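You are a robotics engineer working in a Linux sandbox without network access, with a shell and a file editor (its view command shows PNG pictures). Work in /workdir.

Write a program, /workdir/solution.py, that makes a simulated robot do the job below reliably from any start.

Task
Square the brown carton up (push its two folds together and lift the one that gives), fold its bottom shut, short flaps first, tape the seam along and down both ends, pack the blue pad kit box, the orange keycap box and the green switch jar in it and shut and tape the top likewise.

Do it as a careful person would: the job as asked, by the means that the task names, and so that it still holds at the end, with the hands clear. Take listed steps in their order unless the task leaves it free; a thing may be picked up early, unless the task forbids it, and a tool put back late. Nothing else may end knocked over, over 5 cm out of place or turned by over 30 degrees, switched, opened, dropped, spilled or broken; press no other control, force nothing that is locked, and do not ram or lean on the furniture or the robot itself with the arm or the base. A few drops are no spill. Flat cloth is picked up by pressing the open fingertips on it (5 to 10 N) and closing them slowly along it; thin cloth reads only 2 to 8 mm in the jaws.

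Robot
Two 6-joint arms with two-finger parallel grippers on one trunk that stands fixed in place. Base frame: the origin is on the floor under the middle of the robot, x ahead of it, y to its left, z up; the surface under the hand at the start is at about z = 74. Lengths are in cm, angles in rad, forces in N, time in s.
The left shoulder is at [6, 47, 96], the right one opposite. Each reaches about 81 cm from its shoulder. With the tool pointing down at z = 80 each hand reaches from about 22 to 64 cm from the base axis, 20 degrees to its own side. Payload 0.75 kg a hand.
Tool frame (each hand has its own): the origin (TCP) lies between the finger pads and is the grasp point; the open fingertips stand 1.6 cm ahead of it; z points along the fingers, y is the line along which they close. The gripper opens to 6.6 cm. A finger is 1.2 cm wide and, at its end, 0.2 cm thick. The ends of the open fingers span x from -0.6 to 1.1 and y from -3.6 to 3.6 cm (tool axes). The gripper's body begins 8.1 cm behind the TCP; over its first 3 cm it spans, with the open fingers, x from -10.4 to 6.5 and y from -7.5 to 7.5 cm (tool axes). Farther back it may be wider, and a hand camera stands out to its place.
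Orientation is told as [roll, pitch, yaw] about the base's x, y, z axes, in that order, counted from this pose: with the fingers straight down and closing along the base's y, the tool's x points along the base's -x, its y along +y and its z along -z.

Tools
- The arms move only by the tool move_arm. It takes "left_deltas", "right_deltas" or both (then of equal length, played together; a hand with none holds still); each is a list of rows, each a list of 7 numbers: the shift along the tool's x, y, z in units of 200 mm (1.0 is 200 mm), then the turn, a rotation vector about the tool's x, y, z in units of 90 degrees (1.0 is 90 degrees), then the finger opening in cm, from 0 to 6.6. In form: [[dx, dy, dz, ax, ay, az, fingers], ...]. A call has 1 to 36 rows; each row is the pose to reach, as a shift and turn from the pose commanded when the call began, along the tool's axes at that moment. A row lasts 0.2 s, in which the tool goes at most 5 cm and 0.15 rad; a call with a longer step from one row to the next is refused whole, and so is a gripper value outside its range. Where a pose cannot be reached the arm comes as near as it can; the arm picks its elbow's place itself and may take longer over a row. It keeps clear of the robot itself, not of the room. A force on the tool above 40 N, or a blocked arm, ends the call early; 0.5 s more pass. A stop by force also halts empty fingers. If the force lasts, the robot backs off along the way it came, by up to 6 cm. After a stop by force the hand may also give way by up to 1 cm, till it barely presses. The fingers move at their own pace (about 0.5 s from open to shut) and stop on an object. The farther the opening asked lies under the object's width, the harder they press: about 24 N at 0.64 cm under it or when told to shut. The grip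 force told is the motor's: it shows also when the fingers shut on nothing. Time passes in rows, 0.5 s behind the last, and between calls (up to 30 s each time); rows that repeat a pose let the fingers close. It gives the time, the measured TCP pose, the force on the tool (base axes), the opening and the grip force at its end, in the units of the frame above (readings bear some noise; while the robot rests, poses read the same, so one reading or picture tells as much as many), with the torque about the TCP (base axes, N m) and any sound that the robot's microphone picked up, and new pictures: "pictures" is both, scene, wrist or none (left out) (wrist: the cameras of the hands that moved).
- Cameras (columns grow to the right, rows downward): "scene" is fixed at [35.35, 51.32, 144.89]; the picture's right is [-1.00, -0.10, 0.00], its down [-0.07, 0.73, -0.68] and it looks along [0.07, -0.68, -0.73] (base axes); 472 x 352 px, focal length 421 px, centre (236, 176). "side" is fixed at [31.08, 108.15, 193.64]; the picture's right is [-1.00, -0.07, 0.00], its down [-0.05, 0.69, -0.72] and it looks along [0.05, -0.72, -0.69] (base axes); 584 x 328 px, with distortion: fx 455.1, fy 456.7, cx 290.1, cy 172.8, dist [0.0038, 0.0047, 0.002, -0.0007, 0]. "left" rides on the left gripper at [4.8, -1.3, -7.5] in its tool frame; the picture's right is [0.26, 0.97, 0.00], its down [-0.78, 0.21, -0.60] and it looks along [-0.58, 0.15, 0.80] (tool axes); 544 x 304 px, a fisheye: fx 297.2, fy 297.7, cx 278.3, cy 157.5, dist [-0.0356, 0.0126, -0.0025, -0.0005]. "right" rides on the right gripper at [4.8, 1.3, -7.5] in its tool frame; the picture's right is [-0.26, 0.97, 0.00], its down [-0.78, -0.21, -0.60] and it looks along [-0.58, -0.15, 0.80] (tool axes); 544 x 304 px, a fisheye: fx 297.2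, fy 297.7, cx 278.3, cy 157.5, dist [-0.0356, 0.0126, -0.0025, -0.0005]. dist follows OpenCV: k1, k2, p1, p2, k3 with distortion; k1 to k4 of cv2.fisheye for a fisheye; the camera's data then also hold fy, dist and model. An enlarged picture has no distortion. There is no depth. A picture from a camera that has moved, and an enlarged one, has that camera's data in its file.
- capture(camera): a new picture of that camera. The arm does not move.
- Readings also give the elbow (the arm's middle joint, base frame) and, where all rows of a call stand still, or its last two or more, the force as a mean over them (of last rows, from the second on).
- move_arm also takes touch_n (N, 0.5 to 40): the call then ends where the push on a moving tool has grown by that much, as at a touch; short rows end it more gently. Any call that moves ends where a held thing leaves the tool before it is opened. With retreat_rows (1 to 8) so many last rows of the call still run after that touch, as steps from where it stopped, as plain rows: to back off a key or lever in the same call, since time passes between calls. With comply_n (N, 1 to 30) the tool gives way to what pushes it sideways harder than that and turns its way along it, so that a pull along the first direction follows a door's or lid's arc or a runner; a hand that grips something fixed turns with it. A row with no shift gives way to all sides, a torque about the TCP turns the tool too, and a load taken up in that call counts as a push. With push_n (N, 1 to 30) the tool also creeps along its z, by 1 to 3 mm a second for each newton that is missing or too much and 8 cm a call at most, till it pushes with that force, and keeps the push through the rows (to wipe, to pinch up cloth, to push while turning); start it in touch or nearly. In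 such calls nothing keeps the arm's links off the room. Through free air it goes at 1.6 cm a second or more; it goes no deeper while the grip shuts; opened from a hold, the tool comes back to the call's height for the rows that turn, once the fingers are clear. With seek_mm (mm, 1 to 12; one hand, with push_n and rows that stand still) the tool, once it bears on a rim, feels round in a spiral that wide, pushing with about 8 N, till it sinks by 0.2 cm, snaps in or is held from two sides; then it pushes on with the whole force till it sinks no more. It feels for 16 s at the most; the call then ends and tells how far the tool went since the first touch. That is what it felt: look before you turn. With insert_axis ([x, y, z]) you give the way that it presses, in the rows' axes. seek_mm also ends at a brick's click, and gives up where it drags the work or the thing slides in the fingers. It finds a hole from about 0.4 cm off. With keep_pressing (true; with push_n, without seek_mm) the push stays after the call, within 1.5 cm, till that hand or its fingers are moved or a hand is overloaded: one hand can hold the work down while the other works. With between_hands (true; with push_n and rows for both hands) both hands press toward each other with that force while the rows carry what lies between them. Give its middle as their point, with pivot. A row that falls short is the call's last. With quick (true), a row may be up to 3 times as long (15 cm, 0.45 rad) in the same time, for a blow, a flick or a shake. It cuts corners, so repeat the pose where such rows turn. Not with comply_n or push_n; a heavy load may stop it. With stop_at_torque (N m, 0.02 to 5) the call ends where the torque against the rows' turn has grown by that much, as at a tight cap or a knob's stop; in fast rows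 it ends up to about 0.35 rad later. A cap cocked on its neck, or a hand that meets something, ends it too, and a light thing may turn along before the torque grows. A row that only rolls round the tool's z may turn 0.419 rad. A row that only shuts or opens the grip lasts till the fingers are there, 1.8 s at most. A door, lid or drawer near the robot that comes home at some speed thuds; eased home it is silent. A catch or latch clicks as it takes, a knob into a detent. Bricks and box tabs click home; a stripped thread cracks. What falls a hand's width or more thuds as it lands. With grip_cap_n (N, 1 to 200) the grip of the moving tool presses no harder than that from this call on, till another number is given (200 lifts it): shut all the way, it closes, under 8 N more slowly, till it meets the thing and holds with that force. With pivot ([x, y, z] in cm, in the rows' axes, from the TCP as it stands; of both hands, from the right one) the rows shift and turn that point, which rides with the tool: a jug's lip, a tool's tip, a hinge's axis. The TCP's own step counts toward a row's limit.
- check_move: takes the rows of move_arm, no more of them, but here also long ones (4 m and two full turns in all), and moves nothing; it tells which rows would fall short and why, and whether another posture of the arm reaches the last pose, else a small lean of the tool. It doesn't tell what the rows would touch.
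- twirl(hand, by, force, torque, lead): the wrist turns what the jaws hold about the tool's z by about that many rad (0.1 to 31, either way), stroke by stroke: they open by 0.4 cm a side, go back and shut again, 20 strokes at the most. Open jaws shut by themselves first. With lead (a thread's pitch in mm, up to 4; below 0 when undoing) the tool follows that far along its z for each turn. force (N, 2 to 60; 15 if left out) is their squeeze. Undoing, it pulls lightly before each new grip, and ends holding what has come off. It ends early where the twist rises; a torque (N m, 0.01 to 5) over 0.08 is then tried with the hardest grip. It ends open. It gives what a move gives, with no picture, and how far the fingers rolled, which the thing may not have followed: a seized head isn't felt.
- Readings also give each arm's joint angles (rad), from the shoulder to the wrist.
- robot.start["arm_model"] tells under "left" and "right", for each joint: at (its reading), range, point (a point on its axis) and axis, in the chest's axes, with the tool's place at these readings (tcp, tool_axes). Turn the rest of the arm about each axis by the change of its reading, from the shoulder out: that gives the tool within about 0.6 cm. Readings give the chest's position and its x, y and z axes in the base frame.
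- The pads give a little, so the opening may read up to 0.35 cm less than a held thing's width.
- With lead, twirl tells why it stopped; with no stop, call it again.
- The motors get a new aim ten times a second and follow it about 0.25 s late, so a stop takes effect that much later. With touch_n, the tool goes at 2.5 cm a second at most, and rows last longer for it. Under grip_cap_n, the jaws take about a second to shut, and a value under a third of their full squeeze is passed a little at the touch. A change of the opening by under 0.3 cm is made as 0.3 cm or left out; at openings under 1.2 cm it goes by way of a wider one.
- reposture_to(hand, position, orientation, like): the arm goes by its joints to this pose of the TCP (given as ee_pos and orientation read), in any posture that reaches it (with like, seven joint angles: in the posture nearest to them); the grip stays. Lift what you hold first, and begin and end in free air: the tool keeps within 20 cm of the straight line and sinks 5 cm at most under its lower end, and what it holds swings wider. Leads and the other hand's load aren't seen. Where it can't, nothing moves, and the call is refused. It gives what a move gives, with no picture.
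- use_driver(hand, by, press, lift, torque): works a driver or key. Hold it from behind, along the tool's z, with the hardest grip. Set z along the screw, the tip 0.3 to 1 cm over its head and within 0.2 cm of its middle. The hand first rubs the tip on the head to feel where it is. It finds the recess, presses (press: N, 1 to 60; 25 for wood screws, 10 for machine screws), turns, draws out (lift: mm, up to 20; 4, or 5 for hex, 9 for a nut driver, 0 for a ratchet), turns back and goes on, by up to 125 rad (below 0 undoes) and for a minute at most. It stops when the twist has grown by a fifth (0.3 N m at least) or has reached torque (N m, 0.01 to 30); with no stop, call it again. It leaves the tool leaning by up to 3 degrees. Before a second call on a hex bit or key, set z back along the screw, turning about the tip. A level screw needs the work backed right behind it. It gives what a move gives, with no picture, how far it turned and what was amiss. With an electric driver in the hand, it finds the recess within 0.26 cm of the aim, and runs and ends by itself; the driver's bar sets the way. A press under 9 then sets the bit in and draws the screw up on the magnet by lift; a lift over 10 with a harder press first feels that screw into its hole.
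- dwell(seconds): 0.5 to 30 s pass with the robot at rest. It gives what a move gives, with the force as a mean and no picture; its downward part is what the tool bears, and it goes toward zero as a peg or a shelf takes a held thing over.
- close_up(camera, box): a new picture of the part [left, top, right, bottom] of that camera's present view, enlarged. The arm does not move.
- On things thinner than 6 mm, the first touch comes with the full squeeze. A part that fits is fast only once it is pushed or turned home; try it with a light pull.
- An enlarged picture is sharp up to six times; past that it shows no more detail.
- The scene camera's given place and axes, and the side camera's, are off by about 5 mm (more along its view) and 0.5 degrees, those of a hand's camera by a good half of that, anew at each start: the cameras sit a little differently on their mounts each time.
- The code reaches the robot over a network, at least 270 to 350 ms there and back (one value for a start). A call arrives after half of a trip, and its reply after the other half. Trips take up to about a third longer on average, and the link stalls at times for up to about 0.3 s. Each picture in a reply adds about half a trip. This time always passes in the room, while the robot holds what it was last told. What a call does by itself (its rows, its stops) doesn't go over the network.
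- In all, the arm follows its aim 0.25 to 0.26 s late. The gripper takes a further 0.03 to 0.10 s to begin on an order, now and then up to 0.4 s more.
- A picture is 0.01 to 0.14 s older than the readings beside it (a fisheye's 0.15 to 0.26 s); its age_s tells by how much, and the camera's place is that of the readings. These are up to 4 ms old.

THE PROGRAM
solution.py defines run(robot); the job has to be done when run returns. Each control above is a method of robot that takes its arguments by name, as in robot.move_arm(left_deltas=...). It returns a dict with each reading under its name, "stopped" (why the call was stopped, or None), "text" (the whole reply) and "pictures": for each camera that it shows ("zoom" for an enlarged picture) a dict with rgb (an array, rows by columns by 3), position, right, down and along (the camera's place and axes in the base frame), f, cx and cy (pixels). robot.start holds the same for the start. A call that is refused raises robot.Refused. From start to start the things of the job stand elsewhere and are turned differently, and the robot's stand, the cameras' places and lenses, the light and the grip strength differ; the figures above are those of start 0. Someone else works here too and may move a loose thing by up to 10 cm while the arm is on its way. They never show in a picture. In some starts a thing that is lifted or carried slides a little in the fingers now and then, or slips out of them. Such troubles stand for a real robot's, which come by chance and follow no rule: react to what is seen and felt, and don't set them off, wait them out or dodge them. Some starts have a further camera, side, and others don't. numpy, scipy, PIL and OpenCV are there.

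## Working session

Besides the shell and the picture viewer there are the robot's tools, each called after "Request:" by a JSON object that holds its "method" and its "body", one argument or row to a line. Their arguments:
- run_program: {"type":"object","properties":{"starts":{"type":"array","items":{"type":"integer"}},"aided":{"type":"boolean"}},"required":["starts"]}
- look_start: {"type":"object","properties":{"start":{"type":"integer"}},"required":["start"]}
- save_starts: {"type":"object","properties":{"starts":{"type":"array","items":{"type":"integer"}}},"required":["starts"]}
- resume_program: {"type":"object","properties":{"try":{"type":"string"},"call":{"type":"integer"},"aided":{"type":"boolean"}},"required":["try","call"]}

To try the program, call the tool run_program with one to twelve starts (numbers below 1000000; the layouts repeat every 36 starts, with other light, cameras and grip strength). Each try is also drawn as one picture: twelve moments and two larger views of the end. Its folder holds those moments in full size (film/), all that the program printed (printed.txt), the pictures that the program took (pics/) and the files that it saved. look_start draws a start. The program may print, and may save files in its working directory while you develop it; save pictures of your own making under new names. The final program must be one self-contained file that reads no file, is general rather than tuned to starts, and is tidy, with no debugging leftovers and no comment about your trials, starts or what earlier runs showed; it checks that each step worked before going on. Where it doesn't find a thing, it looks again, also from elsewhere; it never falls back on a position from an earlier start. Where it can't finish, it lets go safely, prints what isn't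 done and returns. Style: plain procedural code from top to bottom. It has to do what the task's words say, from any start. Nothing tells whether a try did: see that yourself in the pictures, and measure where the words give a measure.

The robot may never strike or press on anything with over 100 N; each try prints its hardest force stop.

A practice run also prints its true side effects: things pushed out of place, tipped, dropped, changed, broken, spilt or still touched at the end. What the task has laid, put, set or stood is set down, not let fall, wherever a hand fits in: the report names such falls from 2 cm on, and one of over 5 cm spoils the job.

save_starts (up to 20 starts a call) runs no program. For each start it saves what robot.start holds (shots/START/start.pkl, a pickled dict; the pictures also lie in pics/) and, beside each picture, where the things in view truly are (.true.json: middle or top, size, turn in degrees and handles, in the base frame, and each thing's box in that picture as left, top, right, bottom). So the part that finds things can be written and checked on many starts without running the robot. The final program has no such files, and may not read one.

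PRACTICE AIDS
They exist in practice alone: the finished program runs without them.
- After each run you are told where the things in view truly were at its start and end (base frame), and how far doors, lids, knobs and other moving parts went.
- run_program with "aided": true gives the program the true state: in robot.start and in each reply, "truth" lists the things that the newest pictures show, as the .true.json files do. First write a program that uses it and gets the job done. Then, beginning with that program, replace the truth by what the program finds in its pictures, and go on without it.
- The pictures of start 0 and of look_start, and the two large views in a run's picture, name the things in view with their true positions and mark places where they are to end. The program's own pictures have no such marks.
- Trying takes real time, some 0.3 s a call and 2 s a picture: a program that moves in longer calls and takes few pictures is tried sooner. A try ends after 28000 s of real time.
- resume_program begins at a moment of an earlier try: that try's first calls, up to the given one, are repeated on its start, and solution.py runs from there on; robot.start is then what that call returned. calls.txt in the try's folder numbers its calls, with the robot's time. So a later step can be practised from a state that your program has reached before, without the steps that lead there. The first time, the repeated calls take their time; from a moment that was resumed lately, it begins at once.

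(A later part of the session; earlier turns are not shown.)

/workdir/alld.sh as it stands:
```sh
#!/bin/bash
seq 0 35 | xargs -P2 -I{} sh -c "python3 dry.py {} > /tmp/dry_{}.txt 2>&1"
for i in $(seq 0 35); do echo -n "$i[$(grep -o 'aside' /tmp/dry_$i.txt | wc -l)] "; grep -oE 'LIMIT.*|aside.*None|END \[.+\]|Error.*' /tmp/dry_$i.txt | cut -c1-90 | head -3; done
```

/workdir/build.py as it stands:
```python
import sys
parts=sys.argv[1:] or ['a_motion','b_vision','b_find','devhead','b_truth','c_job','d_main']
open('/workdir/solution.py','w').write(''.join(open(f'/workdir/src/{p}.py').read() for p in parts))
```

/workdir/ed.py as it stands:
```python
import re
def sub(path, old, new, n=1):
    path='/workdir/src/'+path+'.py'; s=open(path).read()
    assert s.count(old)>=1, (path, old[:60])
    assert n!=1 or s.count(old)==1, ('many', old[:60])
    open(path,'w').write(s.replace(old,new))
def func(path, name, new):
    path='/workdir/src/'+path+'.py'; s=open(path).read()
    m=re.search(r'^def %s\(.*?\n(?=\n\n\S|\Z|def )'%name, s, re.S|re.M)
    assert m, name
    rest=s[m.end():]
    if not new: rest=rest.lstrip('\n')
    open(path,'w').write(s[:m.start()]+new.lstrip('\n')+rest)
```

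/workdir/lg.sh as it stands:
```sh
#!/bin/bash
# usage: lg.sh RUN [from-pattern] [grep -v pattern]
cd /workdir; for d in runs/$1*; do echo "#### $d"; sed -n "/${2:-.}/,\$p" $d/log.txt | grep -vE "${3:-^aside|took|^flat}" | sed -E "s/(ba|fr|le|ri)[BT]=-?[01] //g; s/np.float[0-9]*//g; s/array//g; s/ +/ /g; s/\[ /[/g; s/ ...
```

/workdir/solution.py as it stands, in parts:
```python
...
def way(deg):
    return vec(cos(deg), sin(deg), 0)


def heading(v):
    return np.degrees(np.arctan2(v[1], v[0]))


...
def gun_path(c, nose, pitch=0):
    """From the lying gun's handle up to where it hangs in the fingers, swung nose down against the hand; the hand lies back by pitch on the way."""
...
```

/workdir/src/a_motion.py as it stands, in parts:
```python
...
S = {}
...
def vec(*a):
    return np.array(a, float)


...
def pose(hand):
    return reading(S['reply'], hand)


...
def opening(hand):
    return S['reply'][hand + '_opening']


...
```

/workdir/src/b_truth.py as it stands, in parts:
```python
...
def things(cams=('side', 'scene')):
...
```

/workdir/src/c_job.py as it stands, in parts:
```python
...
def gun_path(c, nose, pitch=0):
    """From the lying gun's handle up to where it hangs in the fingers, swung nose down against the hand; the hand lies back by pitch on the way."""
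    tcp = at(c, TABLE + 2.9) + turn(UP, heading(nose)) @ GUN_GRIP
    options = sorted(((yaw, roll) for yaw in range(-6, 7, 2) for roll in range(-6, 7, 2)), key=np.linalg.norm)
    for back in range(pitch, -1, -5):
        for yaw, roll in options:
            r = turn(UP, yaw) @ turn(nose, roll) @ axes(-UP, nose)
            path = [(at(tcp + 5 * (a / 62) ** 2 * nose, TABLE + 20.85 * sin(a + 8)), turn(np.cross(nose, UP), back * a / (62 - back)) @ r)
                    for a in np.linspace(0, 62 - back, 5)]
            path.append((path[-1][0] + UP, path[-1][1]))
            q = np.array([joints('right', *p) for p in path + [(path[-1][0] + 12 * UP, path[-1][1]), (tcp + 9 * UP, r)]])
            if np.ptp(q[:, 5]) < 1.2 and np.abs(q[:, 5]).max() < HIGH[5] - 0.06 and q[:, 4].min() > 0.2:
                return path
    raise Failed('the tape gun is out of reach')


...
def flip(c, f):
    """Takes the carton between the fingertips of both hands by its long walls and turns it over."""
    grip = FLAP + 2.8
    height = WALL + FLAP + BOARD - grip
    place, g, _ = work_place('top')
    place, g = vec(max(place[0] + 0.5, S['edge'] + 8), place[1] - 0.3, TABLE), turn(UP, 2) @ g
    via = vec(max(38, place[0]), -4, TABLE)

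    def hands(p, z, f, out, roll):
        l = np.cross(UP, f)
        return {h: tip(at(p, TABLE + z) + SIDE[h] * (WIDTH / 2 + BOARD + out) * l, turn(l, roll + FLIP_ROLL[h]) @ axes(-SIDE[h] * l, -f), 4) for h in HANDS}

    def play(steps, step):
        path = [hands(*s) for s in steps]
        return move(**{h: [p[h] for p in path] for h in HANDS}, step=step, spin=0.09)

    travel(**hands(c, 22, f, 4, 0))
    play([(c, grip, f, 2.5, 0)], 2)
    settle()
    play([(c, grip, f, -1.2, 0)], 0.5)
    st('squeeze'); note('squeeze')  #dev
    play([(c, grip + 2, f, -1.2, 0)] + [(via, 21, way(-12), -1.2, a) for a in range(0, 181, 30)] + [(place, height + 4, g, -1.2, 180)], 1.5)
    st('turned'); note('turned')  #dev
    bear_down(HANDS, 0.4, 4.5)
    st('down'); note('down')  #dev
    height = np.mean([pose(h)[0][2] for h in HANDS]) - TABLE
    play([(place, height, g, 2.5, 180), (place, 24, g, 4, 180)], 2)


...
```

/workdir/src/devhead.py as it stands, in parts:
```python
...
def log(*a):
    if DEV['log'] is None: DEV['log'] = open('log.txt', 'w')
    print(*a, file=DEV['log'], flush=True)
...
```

Request:
{"method": "resume_program", "body": {
  "try": "074_start151",
  "call": 450,
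  "aided": true
}}

```text
start 151: the program ran to its end; ended at 1029 s after 170 calls; force stops 0; side effects: none; picture: runs/079_start151/film.png
truly, at the start (base frame, cm): brown carton middle [37.3, -19.0, 74.2], turned -90.0 degrees; blue pad kit box middle [26.1, 2.5, 75.9], turned -118.0 degrees; brown carton inside top [32.8, -19.0, 81.8], turned -90.0 degrees; orange keycap box middle [42.1, 8.0, 75.3], turned 95.0 degrees; green switch jar middle [50.3, 4.0, 76.2], turned -90.0 degrees; brown carton back wall middle [37.3, -34.0, 75.1], turned to 178.0 degrees (shut 90.0, open 0.0); brown carton back top flap middle [46.2, -34.0, 75.1], turned to 0.0 degrees (shut 90.0, open 0.0); brown carton right wall middle [37.3, -37.5, 74.4], turned to 2.0 degrees (shut 90.0, open 0.0); brown carton right top flap middle [45.8, -37.5, 74.4], turned to -0.0 degrees (shut 90.0, open 0.0); brown carton back bottom flap middle [28.4, -34.0, 75.1], turned to 0.0 degrees (shut 90.0, open 0.0); brown carton right bottom flap middle [28.8, -37.5, 74.4], turned to -0.0 degrees (shut 90.0, open 0.0); brown carton front top flap middle [46.2, -19.0, 74.2], turned to 0.0 degrees (shut 90.0, open 0.0); brown carton left wall middle [37.3, -15.5, 74.8], turned to 2.0 degrees (shut 90.0, open 0.0); brown carton left top flap middle [45.8, -15.5, 74.8], turned to 0.0 degrees (shut 90.0, open 0.0); brown carton left bottom flap middle [28.8, -15.5, 74.8], turned to 0.0 degrees (shut 90.0, open 0.0); leaflet middle [68.3, -25.0, 87.3], turned -90.0 degrees
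truly, at the end (base frame, cm): brown carton middle [34.4, -9.9, 79.2], turned 168.0 degrees; blue pad kit box middle [33.2, 24.3, 75.9], turned -2.0 degrees; brown carton inside top [36.0, -2.4, 74.8], turned 168.0 degrees; orange keycap box middle [51.1, 18.4, 75.3], turned 133.0 degrees; green switch jar middle [55.2, 23.6, 76.3], turned -62.0 degrees; brown carton right top flap middle [24.9, 0.0, 87.7], turned to -0.0 degrees (shut 90.0, open 0.0); brown carton front top flap middle [34.4, -9.9, 88.1], turned to 0.4 degrees (shut 90.0, open 0.0); brown carton back top flap middle [37.1, 5.1, 88.1], turned to 1.4 degrees (shut 90.0, open 0.0); brown carton right wall middle [24.9, 0.0, 79.2], turned to 88.1 degrees (shut 90.0, open 0.0); brown carton back wall middle [37.2, 5.2, 79.2], turned to 91.9 degrees (shut 90.0, open 0.0); brown carton left top flap middle [46.7, -4.7, 87.7], turned to 0.0 degrees (shut 90.0, open 0.0); brown carton right bottom flap middle [28.6, -0.7, 74.6], turned to 89.9 degrees (shut 90.0, open 0.0); brown carton front bottom flap middle [35.2, -6.1, 74.2], turned to 90.2 degrees (shut 90.0, open 0.0); brown carton back bottom flap middle [36.4, 1.5, 74.2], turned to 90.2 degrees (shut 90.0, open 0.0); brown carton left wall middle [46.7, -4.7, 79.2], turned to 88.1 degrees (shut 90.0, open 0.0)
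truly, parts that move: brown carton back wall turns from 90 (shut) to 0 (open) degrees: 178 at the start, 91.8 to 178 on the way, 91.9 at the end; brown carton back top flap turns from 90 (shut) to 0 (open) degrees: 0 at the start, -2.4 to 3 on the way, 1.4 at the end; brown carton right wall turns from 90 (shut) to 0 (open) degrees: 2 at the start, 2 to 88.2 on the way, 88.1 at the end; brown carton right top flap turns from 90 (shut) to 0 (open) degrees: -0 at the start, -0 to -0 on the way, -0 at the end; brown carton back bottom flap turns from 90 (shut) to 0 (open) degrees: 0 at the start, 0 to 90.3 on the way, 90.2 at the end; brown carton right bottom flap turns from 90 (shut) to 0 (open) degrees: -0 at the start, -0 to 90 on the way, 89.9 at the end; brown carton front top flap turns from 90 (shut) to 0 (open) degrees: 0 at the start, -2.1 to 11.6 on the way, 0.4 at the end; brown carton left wall turns from 90 (shut) to 0 (open) degrees: 2 at the start, 2 to 88.2 on the way, 88.1 at the end
```

Request:
{"method": "resume_program", "body": {
  "try": "074_start150",
  "call": 408,
  "aided": true
}}

```text
start 150: the program crashed; ended at 662 s after 2 calls; force stops 0; side effects: tape gun is still touched; picture: runs/080_start150/film.png
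truly, at the start (base frame, cm): brown carton middle [47.3, -4.0, 74.2], turned -90.0 degrees; blue pad kit box middle [37.4, 24.0, 75.9], turned 142.0 degrees; brown carton inside top [42.8, -4.0, 81.8], turned -90.0 degrees; orange keycap box middle [49.8, 21.0, 75.3], turned -90.0 degrees; green switch jar middle [60.3, 19.0, 76.2], turned -90.0 degrees; brown carton back bottom flap middle [38.4, -19.0, 75.1], turned to 0.0 degrees (shut 90.0, open 0.0); brown carton front bottom flap middle [38.4, -4.0, 74.2], turned to 0.0 degrees (shut 90.0, open 0.0); brown carton right bottom flap middle [38.8, -22.5, 74.4], turned to -0.0 degrees (shut 90.0, open 0.0); brown carton left bottom flap middle [38.8, -0.5, 74.8], turned to 0.0 degrees (shut 90.0, open 0.0); brown carton back wall middle [47.3, -19.0, 75.1], turned to 178.0 degrees (shut 90.0, open 0.0); brown carton right wall middle [47.3, -22.5, 74.4], turned to 2.0 degrees (shut 90.0, open 0.0); brown carton left wall middle [47.3, -0.5, 74.8], turned to 2.0 degrees (shut 90.0, open 0.0); green plug middle [48.4, 48.5, 74.5], turned -90.0 degrees; brown carton back top flap middle [56.2, -19.0, 75.1], turned to 0.0 degrees (shut 90.0, open 0.0); brown carton left top flap middle [55.8, -0.5, 74.8], turned to 0.0 degrees (shut 90.0, open 0.0); brown carton front top flap middle [56.2, -4.0, 74.2], turned to 0.0 degrees (shut 90.0, open 0.0)
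truly, at the end (base frame, cm): brown carton middle [37.6, 6.0, 86.6], turned 167.0 degrees; blue pad kit box middle [38.9, 32.1, 75.9], turned 135.0 degrees; brown carton inside top [35.8, -1.5, 91.1], turned 167.0 degrees; orange keycap box middle [51.6, 23.9, 75.3], turned 45.0 degrees; green switch jar middle [60.3, 19.0, 76.2], turned -90.0 degrees; brown carton front bottom flap middle [36.7, 2.3, 91.7], turned to 90.3 degrees (shut 90.0, open 0.0); red tape gun middle [41.1, -32.9, 101.1], turned -12.0 degrees; brown carton left bottom flap middle [43.0, -3.2, 91.3], turned to 90.0 degrees (shut 90.0, open 0.0); brown carton back bottom flap middle [34.8, -5.2, 91.7], turned to 90.3 degrees (shut 90.0, open 0.0); brown carton right bottom flap middle [28.6, 0.2, 91.3], turned to 90.0 degrees (shut 90.0, open 0.0); brown carton left wall middle [46.7, -4.1, 86.6], turned to 89.6 degrees (shut 90.0, open 0.0); brown carton back wall middle [34.0, -8.9, 86.6], turned to 90.4 degrees (shut 90.0, open 0.0); brown carton right wall middle [24.9, 1.1, 86.6], turned to 89.6 degrees (shut 90.0, open 0.0); brown carton front top flap middle [37.6, 5.9, 77.8], turned to 2.0 degrees (shut 90.0, open 0.0); brown carton left top flap middle [46.7, -4.1, 78.2], turned to 0.0 degrees (shut 90.0, open 0.0); brown carton back top flap middle [33.9, -9.0, 77.8], turned to -0.8 degrees (shut 90.0, open 0.0)
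truly, parts that move: brown carton back bottom flap turns from 90 (shut) to 0 (open) degrees: 0 at the start, 0 to 90.3 on the way, 90.3 at the end; brown carton front bottom flap turns from 90 (shut) to 0 (open) degrees: 0 at the start, 0 to 90.3 on the way, 90.3 at the end; brown carton right bottom flap turns from 90 (shut) to 0 (open) degrees: -0 at the start, -0 to 90 on the way, 90 at the end; brown carton left bottom flap turns from 90 (shut) to 0 (open) degrees: 0 at the start, 0 to 90 on the way, 90 at the end; brown carton back wall turns from 90 (shut) to 0 (open) degrees: 178 at the start, 90.4 to 178 on the way, 90.4 at the end; brown carton right wall turns from 90 (shut) to 0 (open) degrees: 2 at the start, 2 to 89.6 on the way, 89.6 at the end; brown carton left wall turns from 90 (shut) to 0 (open) degrees: 2 at the start, 2 to 89.6 on the way, 89.6 at the end; brown carton back top flap turns from 90 (shut) to 0 (open) degrees: 0 at the start, -0.8 to 0 on the way, -0.8 at the end
Traceback (most recent call last):
  File "solution.py", line 2094, in run
    gun_state('outside')
    ^^^^^^^^^
NameError: name 'gun_state' is not defined. Did you mean: 'gun_note'?
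```

```bash
cd /workdir && ./lg.sh 079 && ./lg.sh 080
```

```text
#### runs/079_start151
resumed 074_start151 == closed call 450 t=761
placed? [-1.6 4 ] -178
 press l p=[41.9 1.8 93.3] err=[0.2 -0.3 0.9] F=[1 0 12] o=0.0 g=14.4
 press r p=[25.3 -5.3 93.7] err=[0 0.1 0.8] F=[1 0 14] o=0.0 g=15.4
 dragged l p=[38.1 4.2 93.3] err=[1.8 0.5 0.8] F=[9 -5 5] o=0.0 g=13.8
 dragged r p=[33.2 -14.4 93.6] err=[-0.7 0.7 0.8] F=[-9 -6 8] o=0.0 g=16.0
 #1 standing [34.8 -4.4 -132.6 88.4 90 90 90 90 ] share 0.82
 err [-1.1 0.3 0.4 -3.4 0 0 -0.3 -0.3] w [0 0 -1]
placed? [-0.2 1.6] -119
 press l p=[36.6 5.2 93.4] err=[0.4 0 1.1] F=[2 -1 11] o=0.0 g=15.9
 press r p=[33.6 -14 93.4] err=[0.2 -0.1 0.9] F=[-2 -5 15] o=0.0 g=15.6
 dragged l p=[29.4 0.8 93.3] err=[1.3 0.4 1 ] F=[-2 11 4] o=0.0 g=15.5
 dragged r p=[42 -11.9 93.5] err=[0 0.4 0.9] F=[-7 -6 6] o=0.0 g=15.0
 #2 standing [34.3 -4.4 -73.2 88.8 90 90 90 90 ] share 0.88
 err [-1.5 0 0 -3 0 0 -0.3 -0.2] w [0 0 -1]
placed? [-0.7 1.6] -59
 press l p=[37.3 4.9 93.4] err=[0.4 0 0.9] F=[2 0 12] o=0.0 g=14.9
 press r p=[32 -13.3 93.5] err=[0.2 0.2 0.9] F=[0 -2 12] o=0.0 g=14.7
 dragged l p=[30 1.6 93.3] err=[1.1 0.3 0.8] F=[-1 9 2] o=0.0 g=14.7
 dragged r p=[40.9 -12.6 93.5] err=[-0.2 0.6 0.9] F=[-9 -7 7] o=0.0 g=15.5
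 #3 standing [34.7 -3.6 -14.1 88.6 90 90 90 90 ] share 0.89
 err [-1.2 0.3 0.4 -3.2 0 0 -0.3 -0.2] w [0 0 -1]
placed? [-0.3 2.4] 0
 press l p=[29 3.6 93.4] err=[0.2 0 0.9] F=[-1 3 10] o=0.0 g=14.2
 press r p=[41 -10.8 93.5] err=[0.2 0.1 0.7] F=[1 1 11] o=0.0 g=14.5
 dragged l p=[28.9 1.2 93.4] err=[-0.1 -0.1 0.9] F=[-5 12 4] o=0.0 g=14.7
 dragged r p=[41.2 -13 93.4] err=[0.1 0.3 0.6] F=[5 6 5] o=0.0 g=14.5
 #4 standing [34.8 -6 -12.8 88.4 90 90 90 90 ] share 0.88
 err [-1.3 0.2 0.5 -3.4 0 0 -0.3 -0.2] w [0 0 -1]
placed? [-0.2 0 ] 1
round: t=930 c=[36.1 -6.3 86.6] az=-13 w=[0 0 -1] baB=90 frB=90 leB=90 leW=88 riB=90 
placed? [-0.2 0 ] 1
 squeeze l p=[39.9 4.2 84.5] err=[2.9 2.3 0.1] F=[-6 22 7] o=4.0 g=0.2
 squeeze r p=[34.8 -15.9 84.4] err=[1.5 -1.7 0.1] F=[-6 -22 6] o=4.0 g=0.4
squeeze: t=950 c=[38.3 -6.8 86.7] az=-13 w=[0 0 -1] baB=90 frB=90 leB=90 leW=88 riB=90 
 turned l p=[40.2 7.9 85.8] err=[3.3 2.5 0 ] F=[6 14 3] o=3.98 g=0.0
 turned r p=[34.3 -12.1 85.4] err=[0.8 -1.3 -0.4] F=[-6 -17 4] o=3.98 g=0.1
turned: t=963 c=[32.2 -2.1 81.2] az=168 w=[0 0 1] baB=90 baT=2 frB=90 leB=90 leW=88 riB=90 
 down l p=[40.2 7.8 84.2] err=[3.4 2.5 0.5] F=[-3 20 7] o=4.05 g=1.2
 down r p=[34.2 -12 83 ] err=[0.7 -1.2 0.1] F=[-10 -21 11] o=4.05 g=1.7
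down: t=978 c=[32.3 -1.8 79.2] az=168 w=[0 0 1] baB=90 baT=2 frB=90 leB=90 leW=88 riB=90 
 #5 standing [30 -1.8 -11.3 91.8 0 -0.4 2.3 0 ] share 0.82
 err [-0.8 0.3 0.2 3.7 0 -0.4 0.8 -0.6] w [0 0 1]
 still taped? 0.014226436614990234
placed? [-5 0.7] 3
 #6 standing [34.8 -1.9 -11.8 91.4 2.4 -1.9 2.3 -0.5] share 0.84
 err [-1 0.4 0.3 3.3 2.4 -1.9 0.9 -0.9] w [0 0 1]
placed? [-0.2 0.6] 2
#### runs/080_start150
resumed 074_start150 == taped call 408 t=656
 TEXT 409 heard: snap
```

```bash
cd /workdir && cat >> src/b_truth.py <<'E'


@soft
def gun_state(name):
    g = things(('right', 'side', 'scene')).get('red tape gun'); p, r = pose('right')
    if g: log(name, 'o', opening('right'), 'g', S['reply']['right_grasp_force'], 'p', p, 'centre', vec(*g['centre']), 'in tool', r.T @ (vec(*g['centre']) - p), 'z', g['foot_top_z'], g.get('tilt'), g['yaw'])
E
python3 - <<'E'
from ed import *
sub('c_job',"S['edge'] + 8), place[1] - 0.3","S['edge'] + 10), place[1] - 0.3")
E
python3 build.py a_motion b_vision b_find devhead b_truth c_job t_x
```

```text
(no output)
```

Request:
{"method": "resume_program", "body": {
  "try": "074_start150",
  "call": 408,
  "aided": true
}}

```text
start 150: the program ran to its end; ended at 706 s after 43 calls; force stops 0; side effects: none; picture: runs/081_start150/film.png
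truly, at the start (base frame, cm): brown carton middle [47.3, -4.0, 74.2], turned -90.0 degrees; blue pad kit box middle [37.4, 24.0, 75.9], turned 142.0 degrees; brown carton inside top [42.8, -4.0, 81.8], turned -90.0 degrees; orange keycap box middle [49.8, 21.0, 75.3], turned -90.0 degrees; green switch jar middle [60.3, 19.0, 76.2], turned -90.0 degrees; brown carton back bottom flap middle [38.4, -19.0, 75.1], turned to 0.0 degrees (shut 90.0, open 0.0); brown carton front bottom flap middle [38.4, -4.0, 74.2], turned to 0.0 degrees (shut 90.0, open 0.0); brown carton right bottom flap middle [38.8, -22.5, 74.4], turned to -0.0 degrees (shut 90.0, open 0.0); brown carton left bottom flap middle [38.8, -0.5, 74.8], turned to 0.0 degrees (shut 90.0, open 0.0); brown carton back wall middle [47.3, -19.0, 75.1], turned to 178.0 degrees (shut 90.0, open 0.0); brown carton right wall middle [47.3, -22.5, 74.4], turned to 2.0 degrees (shut 90.0, open 0.0); brown carton left wall middle [47.3, -0.5, 74.8], turned to 2.0 degrees (shut 90.0, open 0.0); green plug middle [48.4, 48.5, 74.5], turned -90.0 degrees; brown carton back top flap middle [56.2, -19.0, 75.1], turned to 0.0 degrees (shut 90.0, open 0.0); brown carton left top flap middle [55.8, -0.5, 74.8], turned to 0.0 degrees (shut 90.0, open 0.0); brown carton front top flap middle [56.2, -4.0, 74.2], turned to 0.0 degrees (shut 90.0, open 0.0)
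truly, at the end (base frame, cm): brown carton middle [37.6, 6.0, 86.6], turned 167.0 degrees; blue pad kit box middle [38.9, 32.1, 75.9], turned 135.0 degrees; brown carton inside top [35.8, -1.5, 91.1], turned 167.0 degrees; orange keycap box middle [51.6, 23.9, 75.3], turned 45.0 degrees; green switch jar middle [60.3, 19.0, 76.2], turned -90.0 degrees; brown carton front bottom flap middle [36.7, 2.3, 91.7], turned to 90.3 degrees (shut 90.0, open 0.0); brown carton left bottom flap middle [43.0, -3.2, 91.3], turned to 90.0 degrees (shut 90.0, open 0.0); brown carton back bottom flap middle [34.8, -5.2, 91.7], turned to 90.3 degrees (shut 90.0, open 0.0); brown carton right bottom flap middle [28.6, 0.2, 91.3], turned to 90.0 degrees (shut 90.0, open 0.0); brown carton left wall middle [46.7, -4.1, 86.6], turned to 89.6 degrees (shut 90.0, open 0.0); brown carton back wall middle [34.0, -8.9, 86.6], turned to 90.4 degrees (shut 90.0, open 0.0); brown carton front top flap middle [37.6, 5.9, 77.8], turned to 2.0 degrees (shut 90.0, open 0.0); brown carton left top flap middle [46.7, -4.1, 78.2], turned to 0.0 degrees (shut 90.0, open 0.0); brown carton back top flap middle [33.9, -9.0, 77.8], turned to -0.8 degrees (shut 90.0, open 0.0); brown carton right top flap middle [24.9, 1.1, 78.2], turned to -0.0 degrees (shut 90.0, open 0.0); red tape gun middle [48.8, -42.5, 76.9], turned -9.0 degrees
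truly, parts that move: brown carton back bottom flap turns from 90 (shut) to 0 (open) degrees: 0 at the start, 0 to 90.3 on the way, 90.3 at the end; brown carton front bottom flap turns from 90 (shut) to 0 (open) degrees: 0 at the start, 0 to 90.3 on the way, 90.3 at the end; brown carton right bottom flap turns from 90 (shut) to 0 (open) degrees: -0 at the start, -0 to 90 on the way, 90 at the end; brown carton left bottom flap turns from 90 (shut) to 0 (open) degrees: 0 at the start, 0 to 90 on the way, 90 at the end; brown carton back wall turns from 90 (shut) to 0 (open) degrees: 178 at the start, 90.4 to 178 on the way, 90.4 at the end; brown carton right wall turns from 90 (shut) to 0 (open) degrees: 2 at the start, 2 to 89.6 on the way, 89.6 at the end; brown carton left wall turns from 90 (shut) to 0 (open) degrees: 2 at the start, 2 to 89.6 on the way, 89.6 at the end; brown carton back top flap turns from 90 (shut) to 0 (open) degrees: 0 at the start, -0.8 to 0 on the way, -0.8 at the end
```

```bash
cd /workdir && ./lg.sh 081
```

```text
#### runs/081_start150
resumed 074_start150 == taped call 408 t=656
 TEXT 409 heard: snap
outside o 2.21 g 33.4 p [38 -31.4 106.6] centre [41.2 -32.9 101.2] in tool [4.5 -1.5 4.4] z [84.6, 117.7] 91 -11.0
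 lay o 2.21 g 33.0 p [42.6 -43.1 102.8] centre [49.2 -42.8 101.9] in tool [4.6 -1.5 4.5] z [95.2, 108.7] 15 -13.0
 lay o 2.21 g 33.1 p [43.2 -42.9 87.8] centre [49.7 -42.3 86.9] in tool [4.6 -1.6 4.5] z [80.2, 93.6] 15 -12.0
 lay o 2.21 g 32.6 p [43.3 -42.8 86.7] centre [49.8 -42.3 85.8] in tool [4.6 -1.5 4.6] z [79.1, 92.5] 15 -12.0
 lay o 2.21 g 32.9 p [42.9 -42.9 84.7] centre [49.3 -42.4 82.9] in tool [4.7 -1.5 4.5] z [74.2, 91.6] 23 -13.0
 lay o 2.19 g 32.9 p [43.1 -42.8 82.9] centre [49.4 -42 81.5] in tool [5.2 -1.8 3.5] z [73.8, 89.2] 19 -10.0
 lay o 2.19 g 33.1 p [43 -42.7 80.5] centre [49.2 -42 79.6] in tool [5.7 -1.7 2.1] z [73.9, 85.3] 11 -10.0
 #1 gun (([48.5, -42.8]), -9) err [-0.3 -0.3] 0
 gun off home [-0.2 -0.4] 1
end o 6.58 g 0.1 p [37.1 -40.4 103 ] centre [48.8 -42.5 76.9] in tool [-12.3 -3.9 25.6] z [74.0, 79.8] 0 -9.0
```

```bash
cd /workdir && export OMP_NUM_THREADS=1 OPENBLAS_NUM_THREADS=1 && python3 build.py && ./alld.sh
```

```text
0[3] LIMIT 286 right [5] [ 34.9 -52.6  91.1] [-0.24, -0.07, 2.18, 0.08, 1.04, 3.0] 33.1
LIMIT 376 right [5] [ 34.9 -52.6  91.1] [-0.24, -0.07, 2.18, 0.08, 1.04, 3.0] 33.1
LIMIT 583 right [5] [ 34.9 -52.6  91.1] [-0.24, -0.07, 2.18, 0.08, 1.04, 3.0] 33.1
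1[3] 2[3] 3[3] LIMIT 266 right [5] [ 33.1 -55.2  93.7] [-0.24, -0.15, 2.17, -0.08, 1.13, -3.0] 33.4
LIMIT 354 right [5] [ 33.1 -55.2  93.7] [-0.24, -0.15, 2.17, -0.08, 1.13, -3.0] 33.4
LIMIT 559 right [5] [ 33.1 -55.2  93.7] [-0.24, -0.15, 2.17, -0.08, 1.13, -3.0] 33.4
4[3] 5[3] 6[1] 7[3] 8[3] 9[2] LIMIT 266 right [5] [ 38.3 -51.4  98.8] [-0.11, -0.08, 1.9, -0.04, 1.32, -3.0] 39.9
LIMIT 354 right [5] [ 38.3 -51.4  98.8] [-0.11, -0.08, 1.9, -0.04, 1.32, -3.0] 39.9
LIMIT 559 right [5] [ 38.3 -51.4  98.8] [-0.11, -0.08, 1.9, -0.04, 1.32, -3.0] 39.9
10[3] 11[3] 12[3] 13[3] 14[2] 15[2] 16[3] LIMIT 284 right [5] [ 37.2 -52.3  98.8] [-0.12, -0.11, 1.93, -0.07, 1.32, -3.0] 39.1
LIMIT 372 right [5] [ 37.2 -52.3  98.8] [-0.12, -0.11, 1.93, -0.07, 1.32, -3.0] 39.1
LIMIT 577 right [5] [ 37.2 -52.3  98.8] [-0.12, -0.11, 1.93, -0.07, 1.32, -3.0] 39.1
17[2] 18[3] END ['the tape gun is out of reach, and the steps after that are not done']
19[3] 20[3] 21[4] 22[3] 23[3] LIMIT 284 right [5] [ 34.3 -50.   96.2] [-0.08, -0.18, 2.11, -0.04, 1.22, -3.0] 35.0
LIMIT 372 right [5] [ 34.3 -50.   96.2] [-0.08, -0.18, 2.11, -0.04, 1.22, -3.0] 35.0
LIMIT 577 right [5] [ 34.3 -50.   96.2] [-0.08, -0.18, 2.11, -0.04, 1.22, -3.0] 35.0
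24[3] 25[3] 26[3] 27[3] 28[1] 29[3] 30[3] LIMIT 283 right [5] [ 42.6 -51.6  96.2] [-0.07, 0.09, 1.8, -0.11, 1.27, -3.0] 42.2
LIMIT 371 right [5] [ 42.6 -51.6  96.2] [-0.07, 0.09, 1.8, -0.11, 1.27, -3.0] 42.2
LIMIT 575 right [5] [ 42.6 -51.6  96.2] [-0.07, 0.09, 1.8, -0.11, 1.27, -3.0] 42.2
31[3] LIMIT 0 left ['far'] [ 28.8   2.  107.3] [1.1, 0.62, 0.6, 0.0, 1.92, 1.1] 59.4
32[2] 33[3] 34[3] 35[3] LIMIT 286 right [5] [ 40.4 -54.2  93.7] [-0.25, 0.06, 1.92, 0.08, 1.17, 3.01] 39.4
LIMIT 376 right [5] [ 40.4 -54.2  93.7] [-0.25, 0.06, 1.92, 0.08, 1.17, 3.01] 39.4
LIMIT 583 right [5] [ 40.4 -54.2  93.7] [-0.25, 0.06, 1.92, 0.08, 1.17, 3.01] 39.4
```

```bash
cd /workdir && export OMP_NUM_THREADS=1 && cat > t41.py <<'E'
from solution import *
import collections,time
for P in (0,35):
    bad=[];B=collections.Counter(); t=time.time()
    for x in (36,44,52,60):
        for y in (-40,-51,-62):
            az=heading(vec(x-5.3-6,y-1.75+47,0))
            for d in (-40,-20,-12,-8,-6,-4,-3,-2,-1,0,1,2,3,4,6,8,12,20,40):
                try:
                    p=gun_path(vec(x,y,74),way(az+d),P); B[round(np.degrees(np.arccos(-p[-1][1][2,2]))/5)*5]+=1
                except Failed: bad.append((x,y,d))
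    print(P,bad,sorted(B.items()),time.time()-t)
E
python3 t41.py
```

```text
0 [(44, -62, 3), (52, -40, -2), (52, -40, -1), (52, -40, 0), (52, -51, 0), (52, -51, 1), (52, -51, 2), (52, -62, 1), (52, -62, 2), (52, -62, 3), (60, -40, -3), (60, -40, -2), (60, -40, -1), (60, -40, 0), (60, -40, 1), (60, -40, 2), (60, -51, -2), (60, -51, -1), (60, -51, 0), (60, -51, 1), (60, -51, 2), (60, -51, 3), (60, -62, -1), (60, -62, 0), (60, -62, 1), (60, -62, 2), (60, -62, 3), (60, -62, 4)] [(0, 164), (5, 36)] 6.916816473007202
35 [] [(30, 60), (35, 168)] 10.807524919509888
```

```bash
cd /workdir && export OMP_NUM_THREADS=1 && python3 - <<'E'
from ed import *
sub('c_job',"for yaw in range(-6, 7, 2) for roll","for yaw in range(-10, 11, 2) for roll")
E
python3 build.py && python3 t41.py && python3 dry.py 18 | grep -E "END|LIMIT"
```

```text
0 [] [(0, 195), (5, 33)] 6.00898551940918
35 [] [(30, 43), (35, 185)] 7.809924840927124
closed END []
```

Request:
{"method": "run_program", "body": {
  "starts": [158,159,160,161,162,163,164,165,166,167,168,169],
  "aided": true
}}

```text
start 158: the program ran to its end; ended at 2048 s after 1388 calls; force stops 0; side effects: none; picture: runs/082_start158/film.png
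truly, at the start (base frame, cm): brown carton middle [46.5, -7.2, 74.2], turned -89.0 degrees; blue pad kit box middle [36.4, 26.7, 75.9], turned -45.0 degrees; brown carton inside top [42.1, -7.3, 81.8], turned -89.0 degrees; orange keycap box middle [48.4, 14.1, 75.3], turned 97.0 degrees; green switch jar middle [58.0, 15.0, 76.2], turned -88.0 degrees; brown carton back bottom flap middle [38.0, -22.4, 75.1], turned to 0.0 degrees (shut 90.0, open 0.0); brown carton front bottom flap middle [37.6, -7.4, 74.2], turned to 0.0 degrees (shut 90.0, open 0.0); brown carton left bottom flap middle [37.9, -3.9, 74.8], turned to 0.0 degrees (shut 90.0, open 0.0); brown carton right bottom flap middle [38.5, -25.9, 74.4], turned to -0.0 degrees (shut 90.0, open 0.0); brown carton back wall middle [46.9, -22.2, 75.1], turned to 178.0 degrees (shut 90.0, open 0.0); brown carton left wall middle [46.4, -3.7, 74.8], turned to 2.0 degrees (shut 90.0, open 0.0); brown carton right wall middle [46.9, -25.8, 74.4], turned to 2.0 degrees (shut 90.0, open 0.0); brown carton back top flap middle [55.7, -22.0, 75.1], turned to 0.0 degrees (shut 90.0, open 0.0); brown carton front top flap middle [55.4, -7.0, 74.2], turned to 0.0 degrees (shut 90.0, open 0.0); brown carton left top flap middle [54.9, -3.5, 74.8], turned to 0.0 degrees (shut 90.0, open 0.0); red tape gun middle [50.4, -40.4, 76.9], turned 0.0 degrees
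truly, at the end (base frame, cm): brown carton middle [39.0, 4.8, 79.2], turned -20.0 degrees; brown carton left top flap middle [29.5, 0.0, 83.9], turned to 89.8 degrees (shut 90.0, open 0.0); brown carton front top flap middle [37.7, 1.2, 84.3], turned to 90.1 degrees (shut 90.0, open 0.0); brown carton back top flap middle [35.1, -6.1, 84.3], turned to 90.0 degrees (shut 90.0, open 0.0); brown carton back wall middle [33.8, -9.7, 79.2], turned to 90.1 degrees (shut 90.0, open 0.0); brown carton left wall middle [25.9, 1.3, 79.2], turned to 89.9 degrees (shut 90.0, open 0.0); brown carton right top flap middle [43.4, -4.9, 83.9], turned to 89.8 degrees (shut 90.0, open 0.0); red tape gun middle [51.0, -41.3, 76.9], turned -4.0 degrees; green cable middle [38.8, 53.5, 74.3]; brown carton right wall middle [47.0, -6.2, 79.2], turned to 89.9 degrees (shut 90.0, open 0.0)
truly, parts that move: brown carton back bottom flap turns from 90 (shut) to 0 (open) degrees: 0 at the start, -5 to 90.4 on the way, 90 at the end; brown carton front bottom flap turns from 90 (shut) to 0 (open) degrees: 0 at the start, -5.1 to 90.4 on the way, 90 at the end; brown carton left bottom flap turns from 90 (shut) to 0 (open) degrees: 0 at the start, 0 to 148.9 on the way, 89.7 at the end; brown carton right bottom flap turns from 90 (shut) to 0 (open) degrees: -0 at the start, -0 to 152.5 on the way, 89.7 at the end; brown carton back wall turns from 90 (shut) to 0 (open) degrees: 178 at the start, 45 to 178 on the way, 90.1 at the end; brown carton left wall turns from 90 (shut) to 0 (open) degrees: 2 at the start, 2 to 135 on the way, 89.9 at the end; brown carton right wall turns from 90 (shut) to 0 (open) degrees: 2 at the start, 2 to 135 on the way, 89.9 at the end; brown carton back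 top flap turns from 90 (shut) to 0 (open) degrees: 0 at the start, -65.1 to 90.3 on the way, 90 at the end
The carton is packed, shut and taped.

start 159: the program ran to its end; ended at 2309 s after 1625 calls; force stops 0; side effects: none; picture: runs/082_start159/film.png
truly, at the start (base frame, cm): brown carton middle [40.2, -7.3, 74.2], turned -99.0 degrees; blue pad kit box middle [30.3, 13.4, 75.9], turned -7.0 degrees; brown carton inside top [35.8, -6.5, 81.8], turned -99.0 degrees; orange keycap box middle [45.1, 15.6, 75.3], turned -55.0 degrees; green switch jar middle [56.1, 13.6, 76.2], turned -89.0 degrees; brown carton left bottom flap middle [32.4, -2.4, 74.8], turned to 0.0 degrees (shut 90.0, open 0.0); brown carton front bottom flap middle [31.5, -5.8, 74.2], turned to 0.0 degrees (shut 90.0, open 0.0); brown carton back bottom flap middle [29.0, -20.6, 75.1], turned to 0.0 degrees (shut 90.0, open 0.0); brown carton left wall middle [40.8, -3.8, 74.8], turned to 2.0 degrees (shut 90.0, open 0.0); brown carton back wall middle [37.8, -22.1, 75.1], turned to 178.0 degrees (shut 90.0, open 0.0); brown carton left top flap middle [49.2, -5.2, 74.8], turned to 0.0 degrees (shut 90.0, open 0.0); brown carton front top flap middle [49.0, -8.7, 74.2], turned to 0.0 degrees (shut 90.0, open 0.0); brown carton back top flap middle [46.6, -23.5, 75.1], turned to 0.0 degrees (shut 90.0, open 0.0); green plug middle [43.4, 43.5, 74.5], turned -90.0 degrees
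truly, at the end (base frame, cm): brown carton middle [38.8, 4.7, 79.2], turned -16.0 degrees; brown carton front top flap middle [37.8, 1.0, 84.3], turned to 90.3 degrees (shut 90.0, open 0.0); brown carton left top flap middle [29.6, -0.7, 83.9], turned to 90.0 degrees (shut 90.0, open 0.0); brown carton back top flap middle [35.6, -6.4, 84.3], turned to 90.3 degrees (shut 90.0, open 0.0); brown carton back wall middle [34.6, -10.1, 79.2], turned to 89.9 degrees (shut 90.0, open 0.0); brown carton left wall middle [25.9, 0.4, 79.2], turned to 90.1 degrees (shut 90.0, open 0.0); green cable middle [33.8, 48.5, 74.3]; green plug middle [43.4, 43.5, 74.5], turned -90.0 degrees; brown carton right top flap middle [43.8, -4.7, 83.9], turned to 90.0 degrees (shut 90.0, open 0.0); red tape gun middle [51.3, -47.4, 76.9], turned -12.0 degrees; brown carton front bottom flap middle [37.8, 1.0, 74.2], turned to 90.0 degrees (shut 90.0, open 0.0); brown carton right wall middle [47.4, -5.8, 79.2], turned to 90.1 degrees (shut 90.0, open 0.0)
truly, parts that move: brown carton left bottom flap turns from 90 (shut) to 0 (open) degrees: 0 at the start, 0 to 151 on the way, 89.7 at the end; brown carton front bottom flap turns from 90 (shut) to 0 (open) degrees: 0 at the start, -4.3 to 90.3 on the way, 90 at the end; brown carton back bottom flap turns from 90 (shut) to 0 (open) degrees: 0 at the start, -3.8 to 90.3 on the way, 90 at the end; brown carton left wall turns from 90 (shut) to 0 (open) degrees: 2 at the start, 2 to 135 on the way, 90.1 at the end; brown carton back wall turns from 90 (shut) to 0 (open) degrees: 178 at the start, 45 to 178 on the way, 89.9 at the end; brown carton left top flap turns from 90 (shut) to 0 (open) degrees: 0 at the start, 0 to 145.1 on the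 way, 90 at the end; brown carton front top flap turns from 90 (shut) to 0 (open) degrees: 0 at the start, -71.7 to 90.3 on the way, 90.3 at the end; brown carton back top flap turns from 90 (shut) to 0 (open) degrees: 0 at the start, -74.5 to 90.3 on the way, 90.3 at the end
The carton is packed, shut and taped.

start 160: the program ran to its end; ended at 2115 s after 1425 calls; force stops 0; side effects: none; picture: runs/082_start160/film.png
truly, at the start (base frame, cm): brown carton middle [41.9, -14.7, 74.2], turned -100.0 degrees; blue pad kit box middle [34.0, 6.1, 75.9], turned 0.0 degrees; brown carton inside top [37.5, -13.9, 81.8], turned -100.0 degrees; orange keycap box middle [42.2, 17.7, 75.3], turned 165.0 degrees; green switch jar middle [54.5, 9.0, 76.2], turned -102.0 degrees; brown carton back bottom flap middle [30.7, -27.9, 75.1], turned to 0.0 degrees (shut 90.0, open 0.0); brown carton back wall middle [39.4, -29.4, 75.1], turned to 178.0 degrees (shut 90.0, open 0.0); brown carton front bottom flap middle [33.2, -13.2, 74.2], turned to 0.0 degrees (shut 90.0, open 0.0); brown carton left bottom flap middle [34.1, -9.8, 74.8], turned to 0.0 degrees (shut 90.0, open 0.0); brown carton left wall middle [42.5, -11.2, 74.8], turned to 2.0 degrees (shut 90.0, open 0.0); brown carton right bottom flap middle [30.4, -31.5, 74.4], turned to -0.0 degrees (shut 90.0, open 0.0); brown carton right wall middle [38.8, -32.9, 74.4], turned to 2.0 degrees (shut 90.0, open 0.0); brown carton back top flap middle [48.2, -30.9, 75.1], turned to 0.0 degrees (shut 90.0, open 0.0); brown carton front top flap middle [50.7, -16.1, 74.2], turned to 0.0 degrees (shut 90.0, open 0.0); brown carton left top flap middle [50.9, -12.6, 74.8], turned to 0.0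 degrees (shut 90.0, open 0.0); brown carton right top flap middle [47.2, -34.3, 74.4], turned to -0.0 degrees (shut 90.0, open 0.0)
truly, at the end (base frame, cm): brown carton middle [38.7, 5.7, 79.2], turned -18.0 degrees; brown carton left top flap middle [29.3, 0.8, 83.9], turned to 90.0 degrees (shut 90.0, open 0.0); brown carton front top flap middle [37.4, 2.1, 84.3], turned to 90.3 degrees (shut 90.0, open 0.0); brown carton back top flap middle [35.0, -5.3, 84.3], turned to 90.3 degrees (shut 90.0, open 0.0); brown carton left wall middle [25.6, 2.0, 79.2], turned to 89.8 degrees (shut 90.0, open 0.0); brown carton back wall middle [33.8, -8.9, 79.2], turned to 90.2 degrees (shut 90.0, open 0.0); brown carton right top flap middle [43.2, -3.9, 83.9], turned to 90.0 degrees (shut 90.0, open 0.0); green plug middle [43.4, 48.5, 74.5], turned -90.0 degrees
truly, parts that move: brown carton back bottom flap turns from 90 (shut) to 0 (open) degrees: 0 at the start, -4.4 to 90.3 on the way, 90 at the end; brown carton back wall turns from 90 (shut) to 0 (open) degrees: 178 at the start, 45 to 178 on the way, 90.2 at the end; brown carton front bottom flap turns from 90 (shut) to 0 (open) degrees: 0 at the start, -4.8 to 90.3 on the way, 90 at the end; brown carton left bottom flap turns from 90 (shut) to 0 (open) degrees: 0 at the start, 0 to 150.4 on the way, 89.7 at the end; brown carton left wall turns from 90 (shut) to 0 (open) degrees: 2 at the start, 2 to 135 on the way, 89.8 at the end; brown carton right bottom flap turns from 90 (shut) to 0 (open) degrees: -0 at the start, -0 to 151.7 on the way, 89.7 at the end; brown carton right wall turns from 90 (shut) to 0 (open) degrees: 2 at the start, 2 to 135 on the way, 89.8 at the end; brown carton back top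 flap turns from 90 (shut) to 0 (open) degrees: 0 at the start, -60.6 to 90.3 on the way, 90.3 at the end
The carton is packed, shut and taped.

start 161: the program ran to its end; ended at 2385 s after 1597 calls; force stops 0; side effects: none; picture: runs/082_start161/film.png
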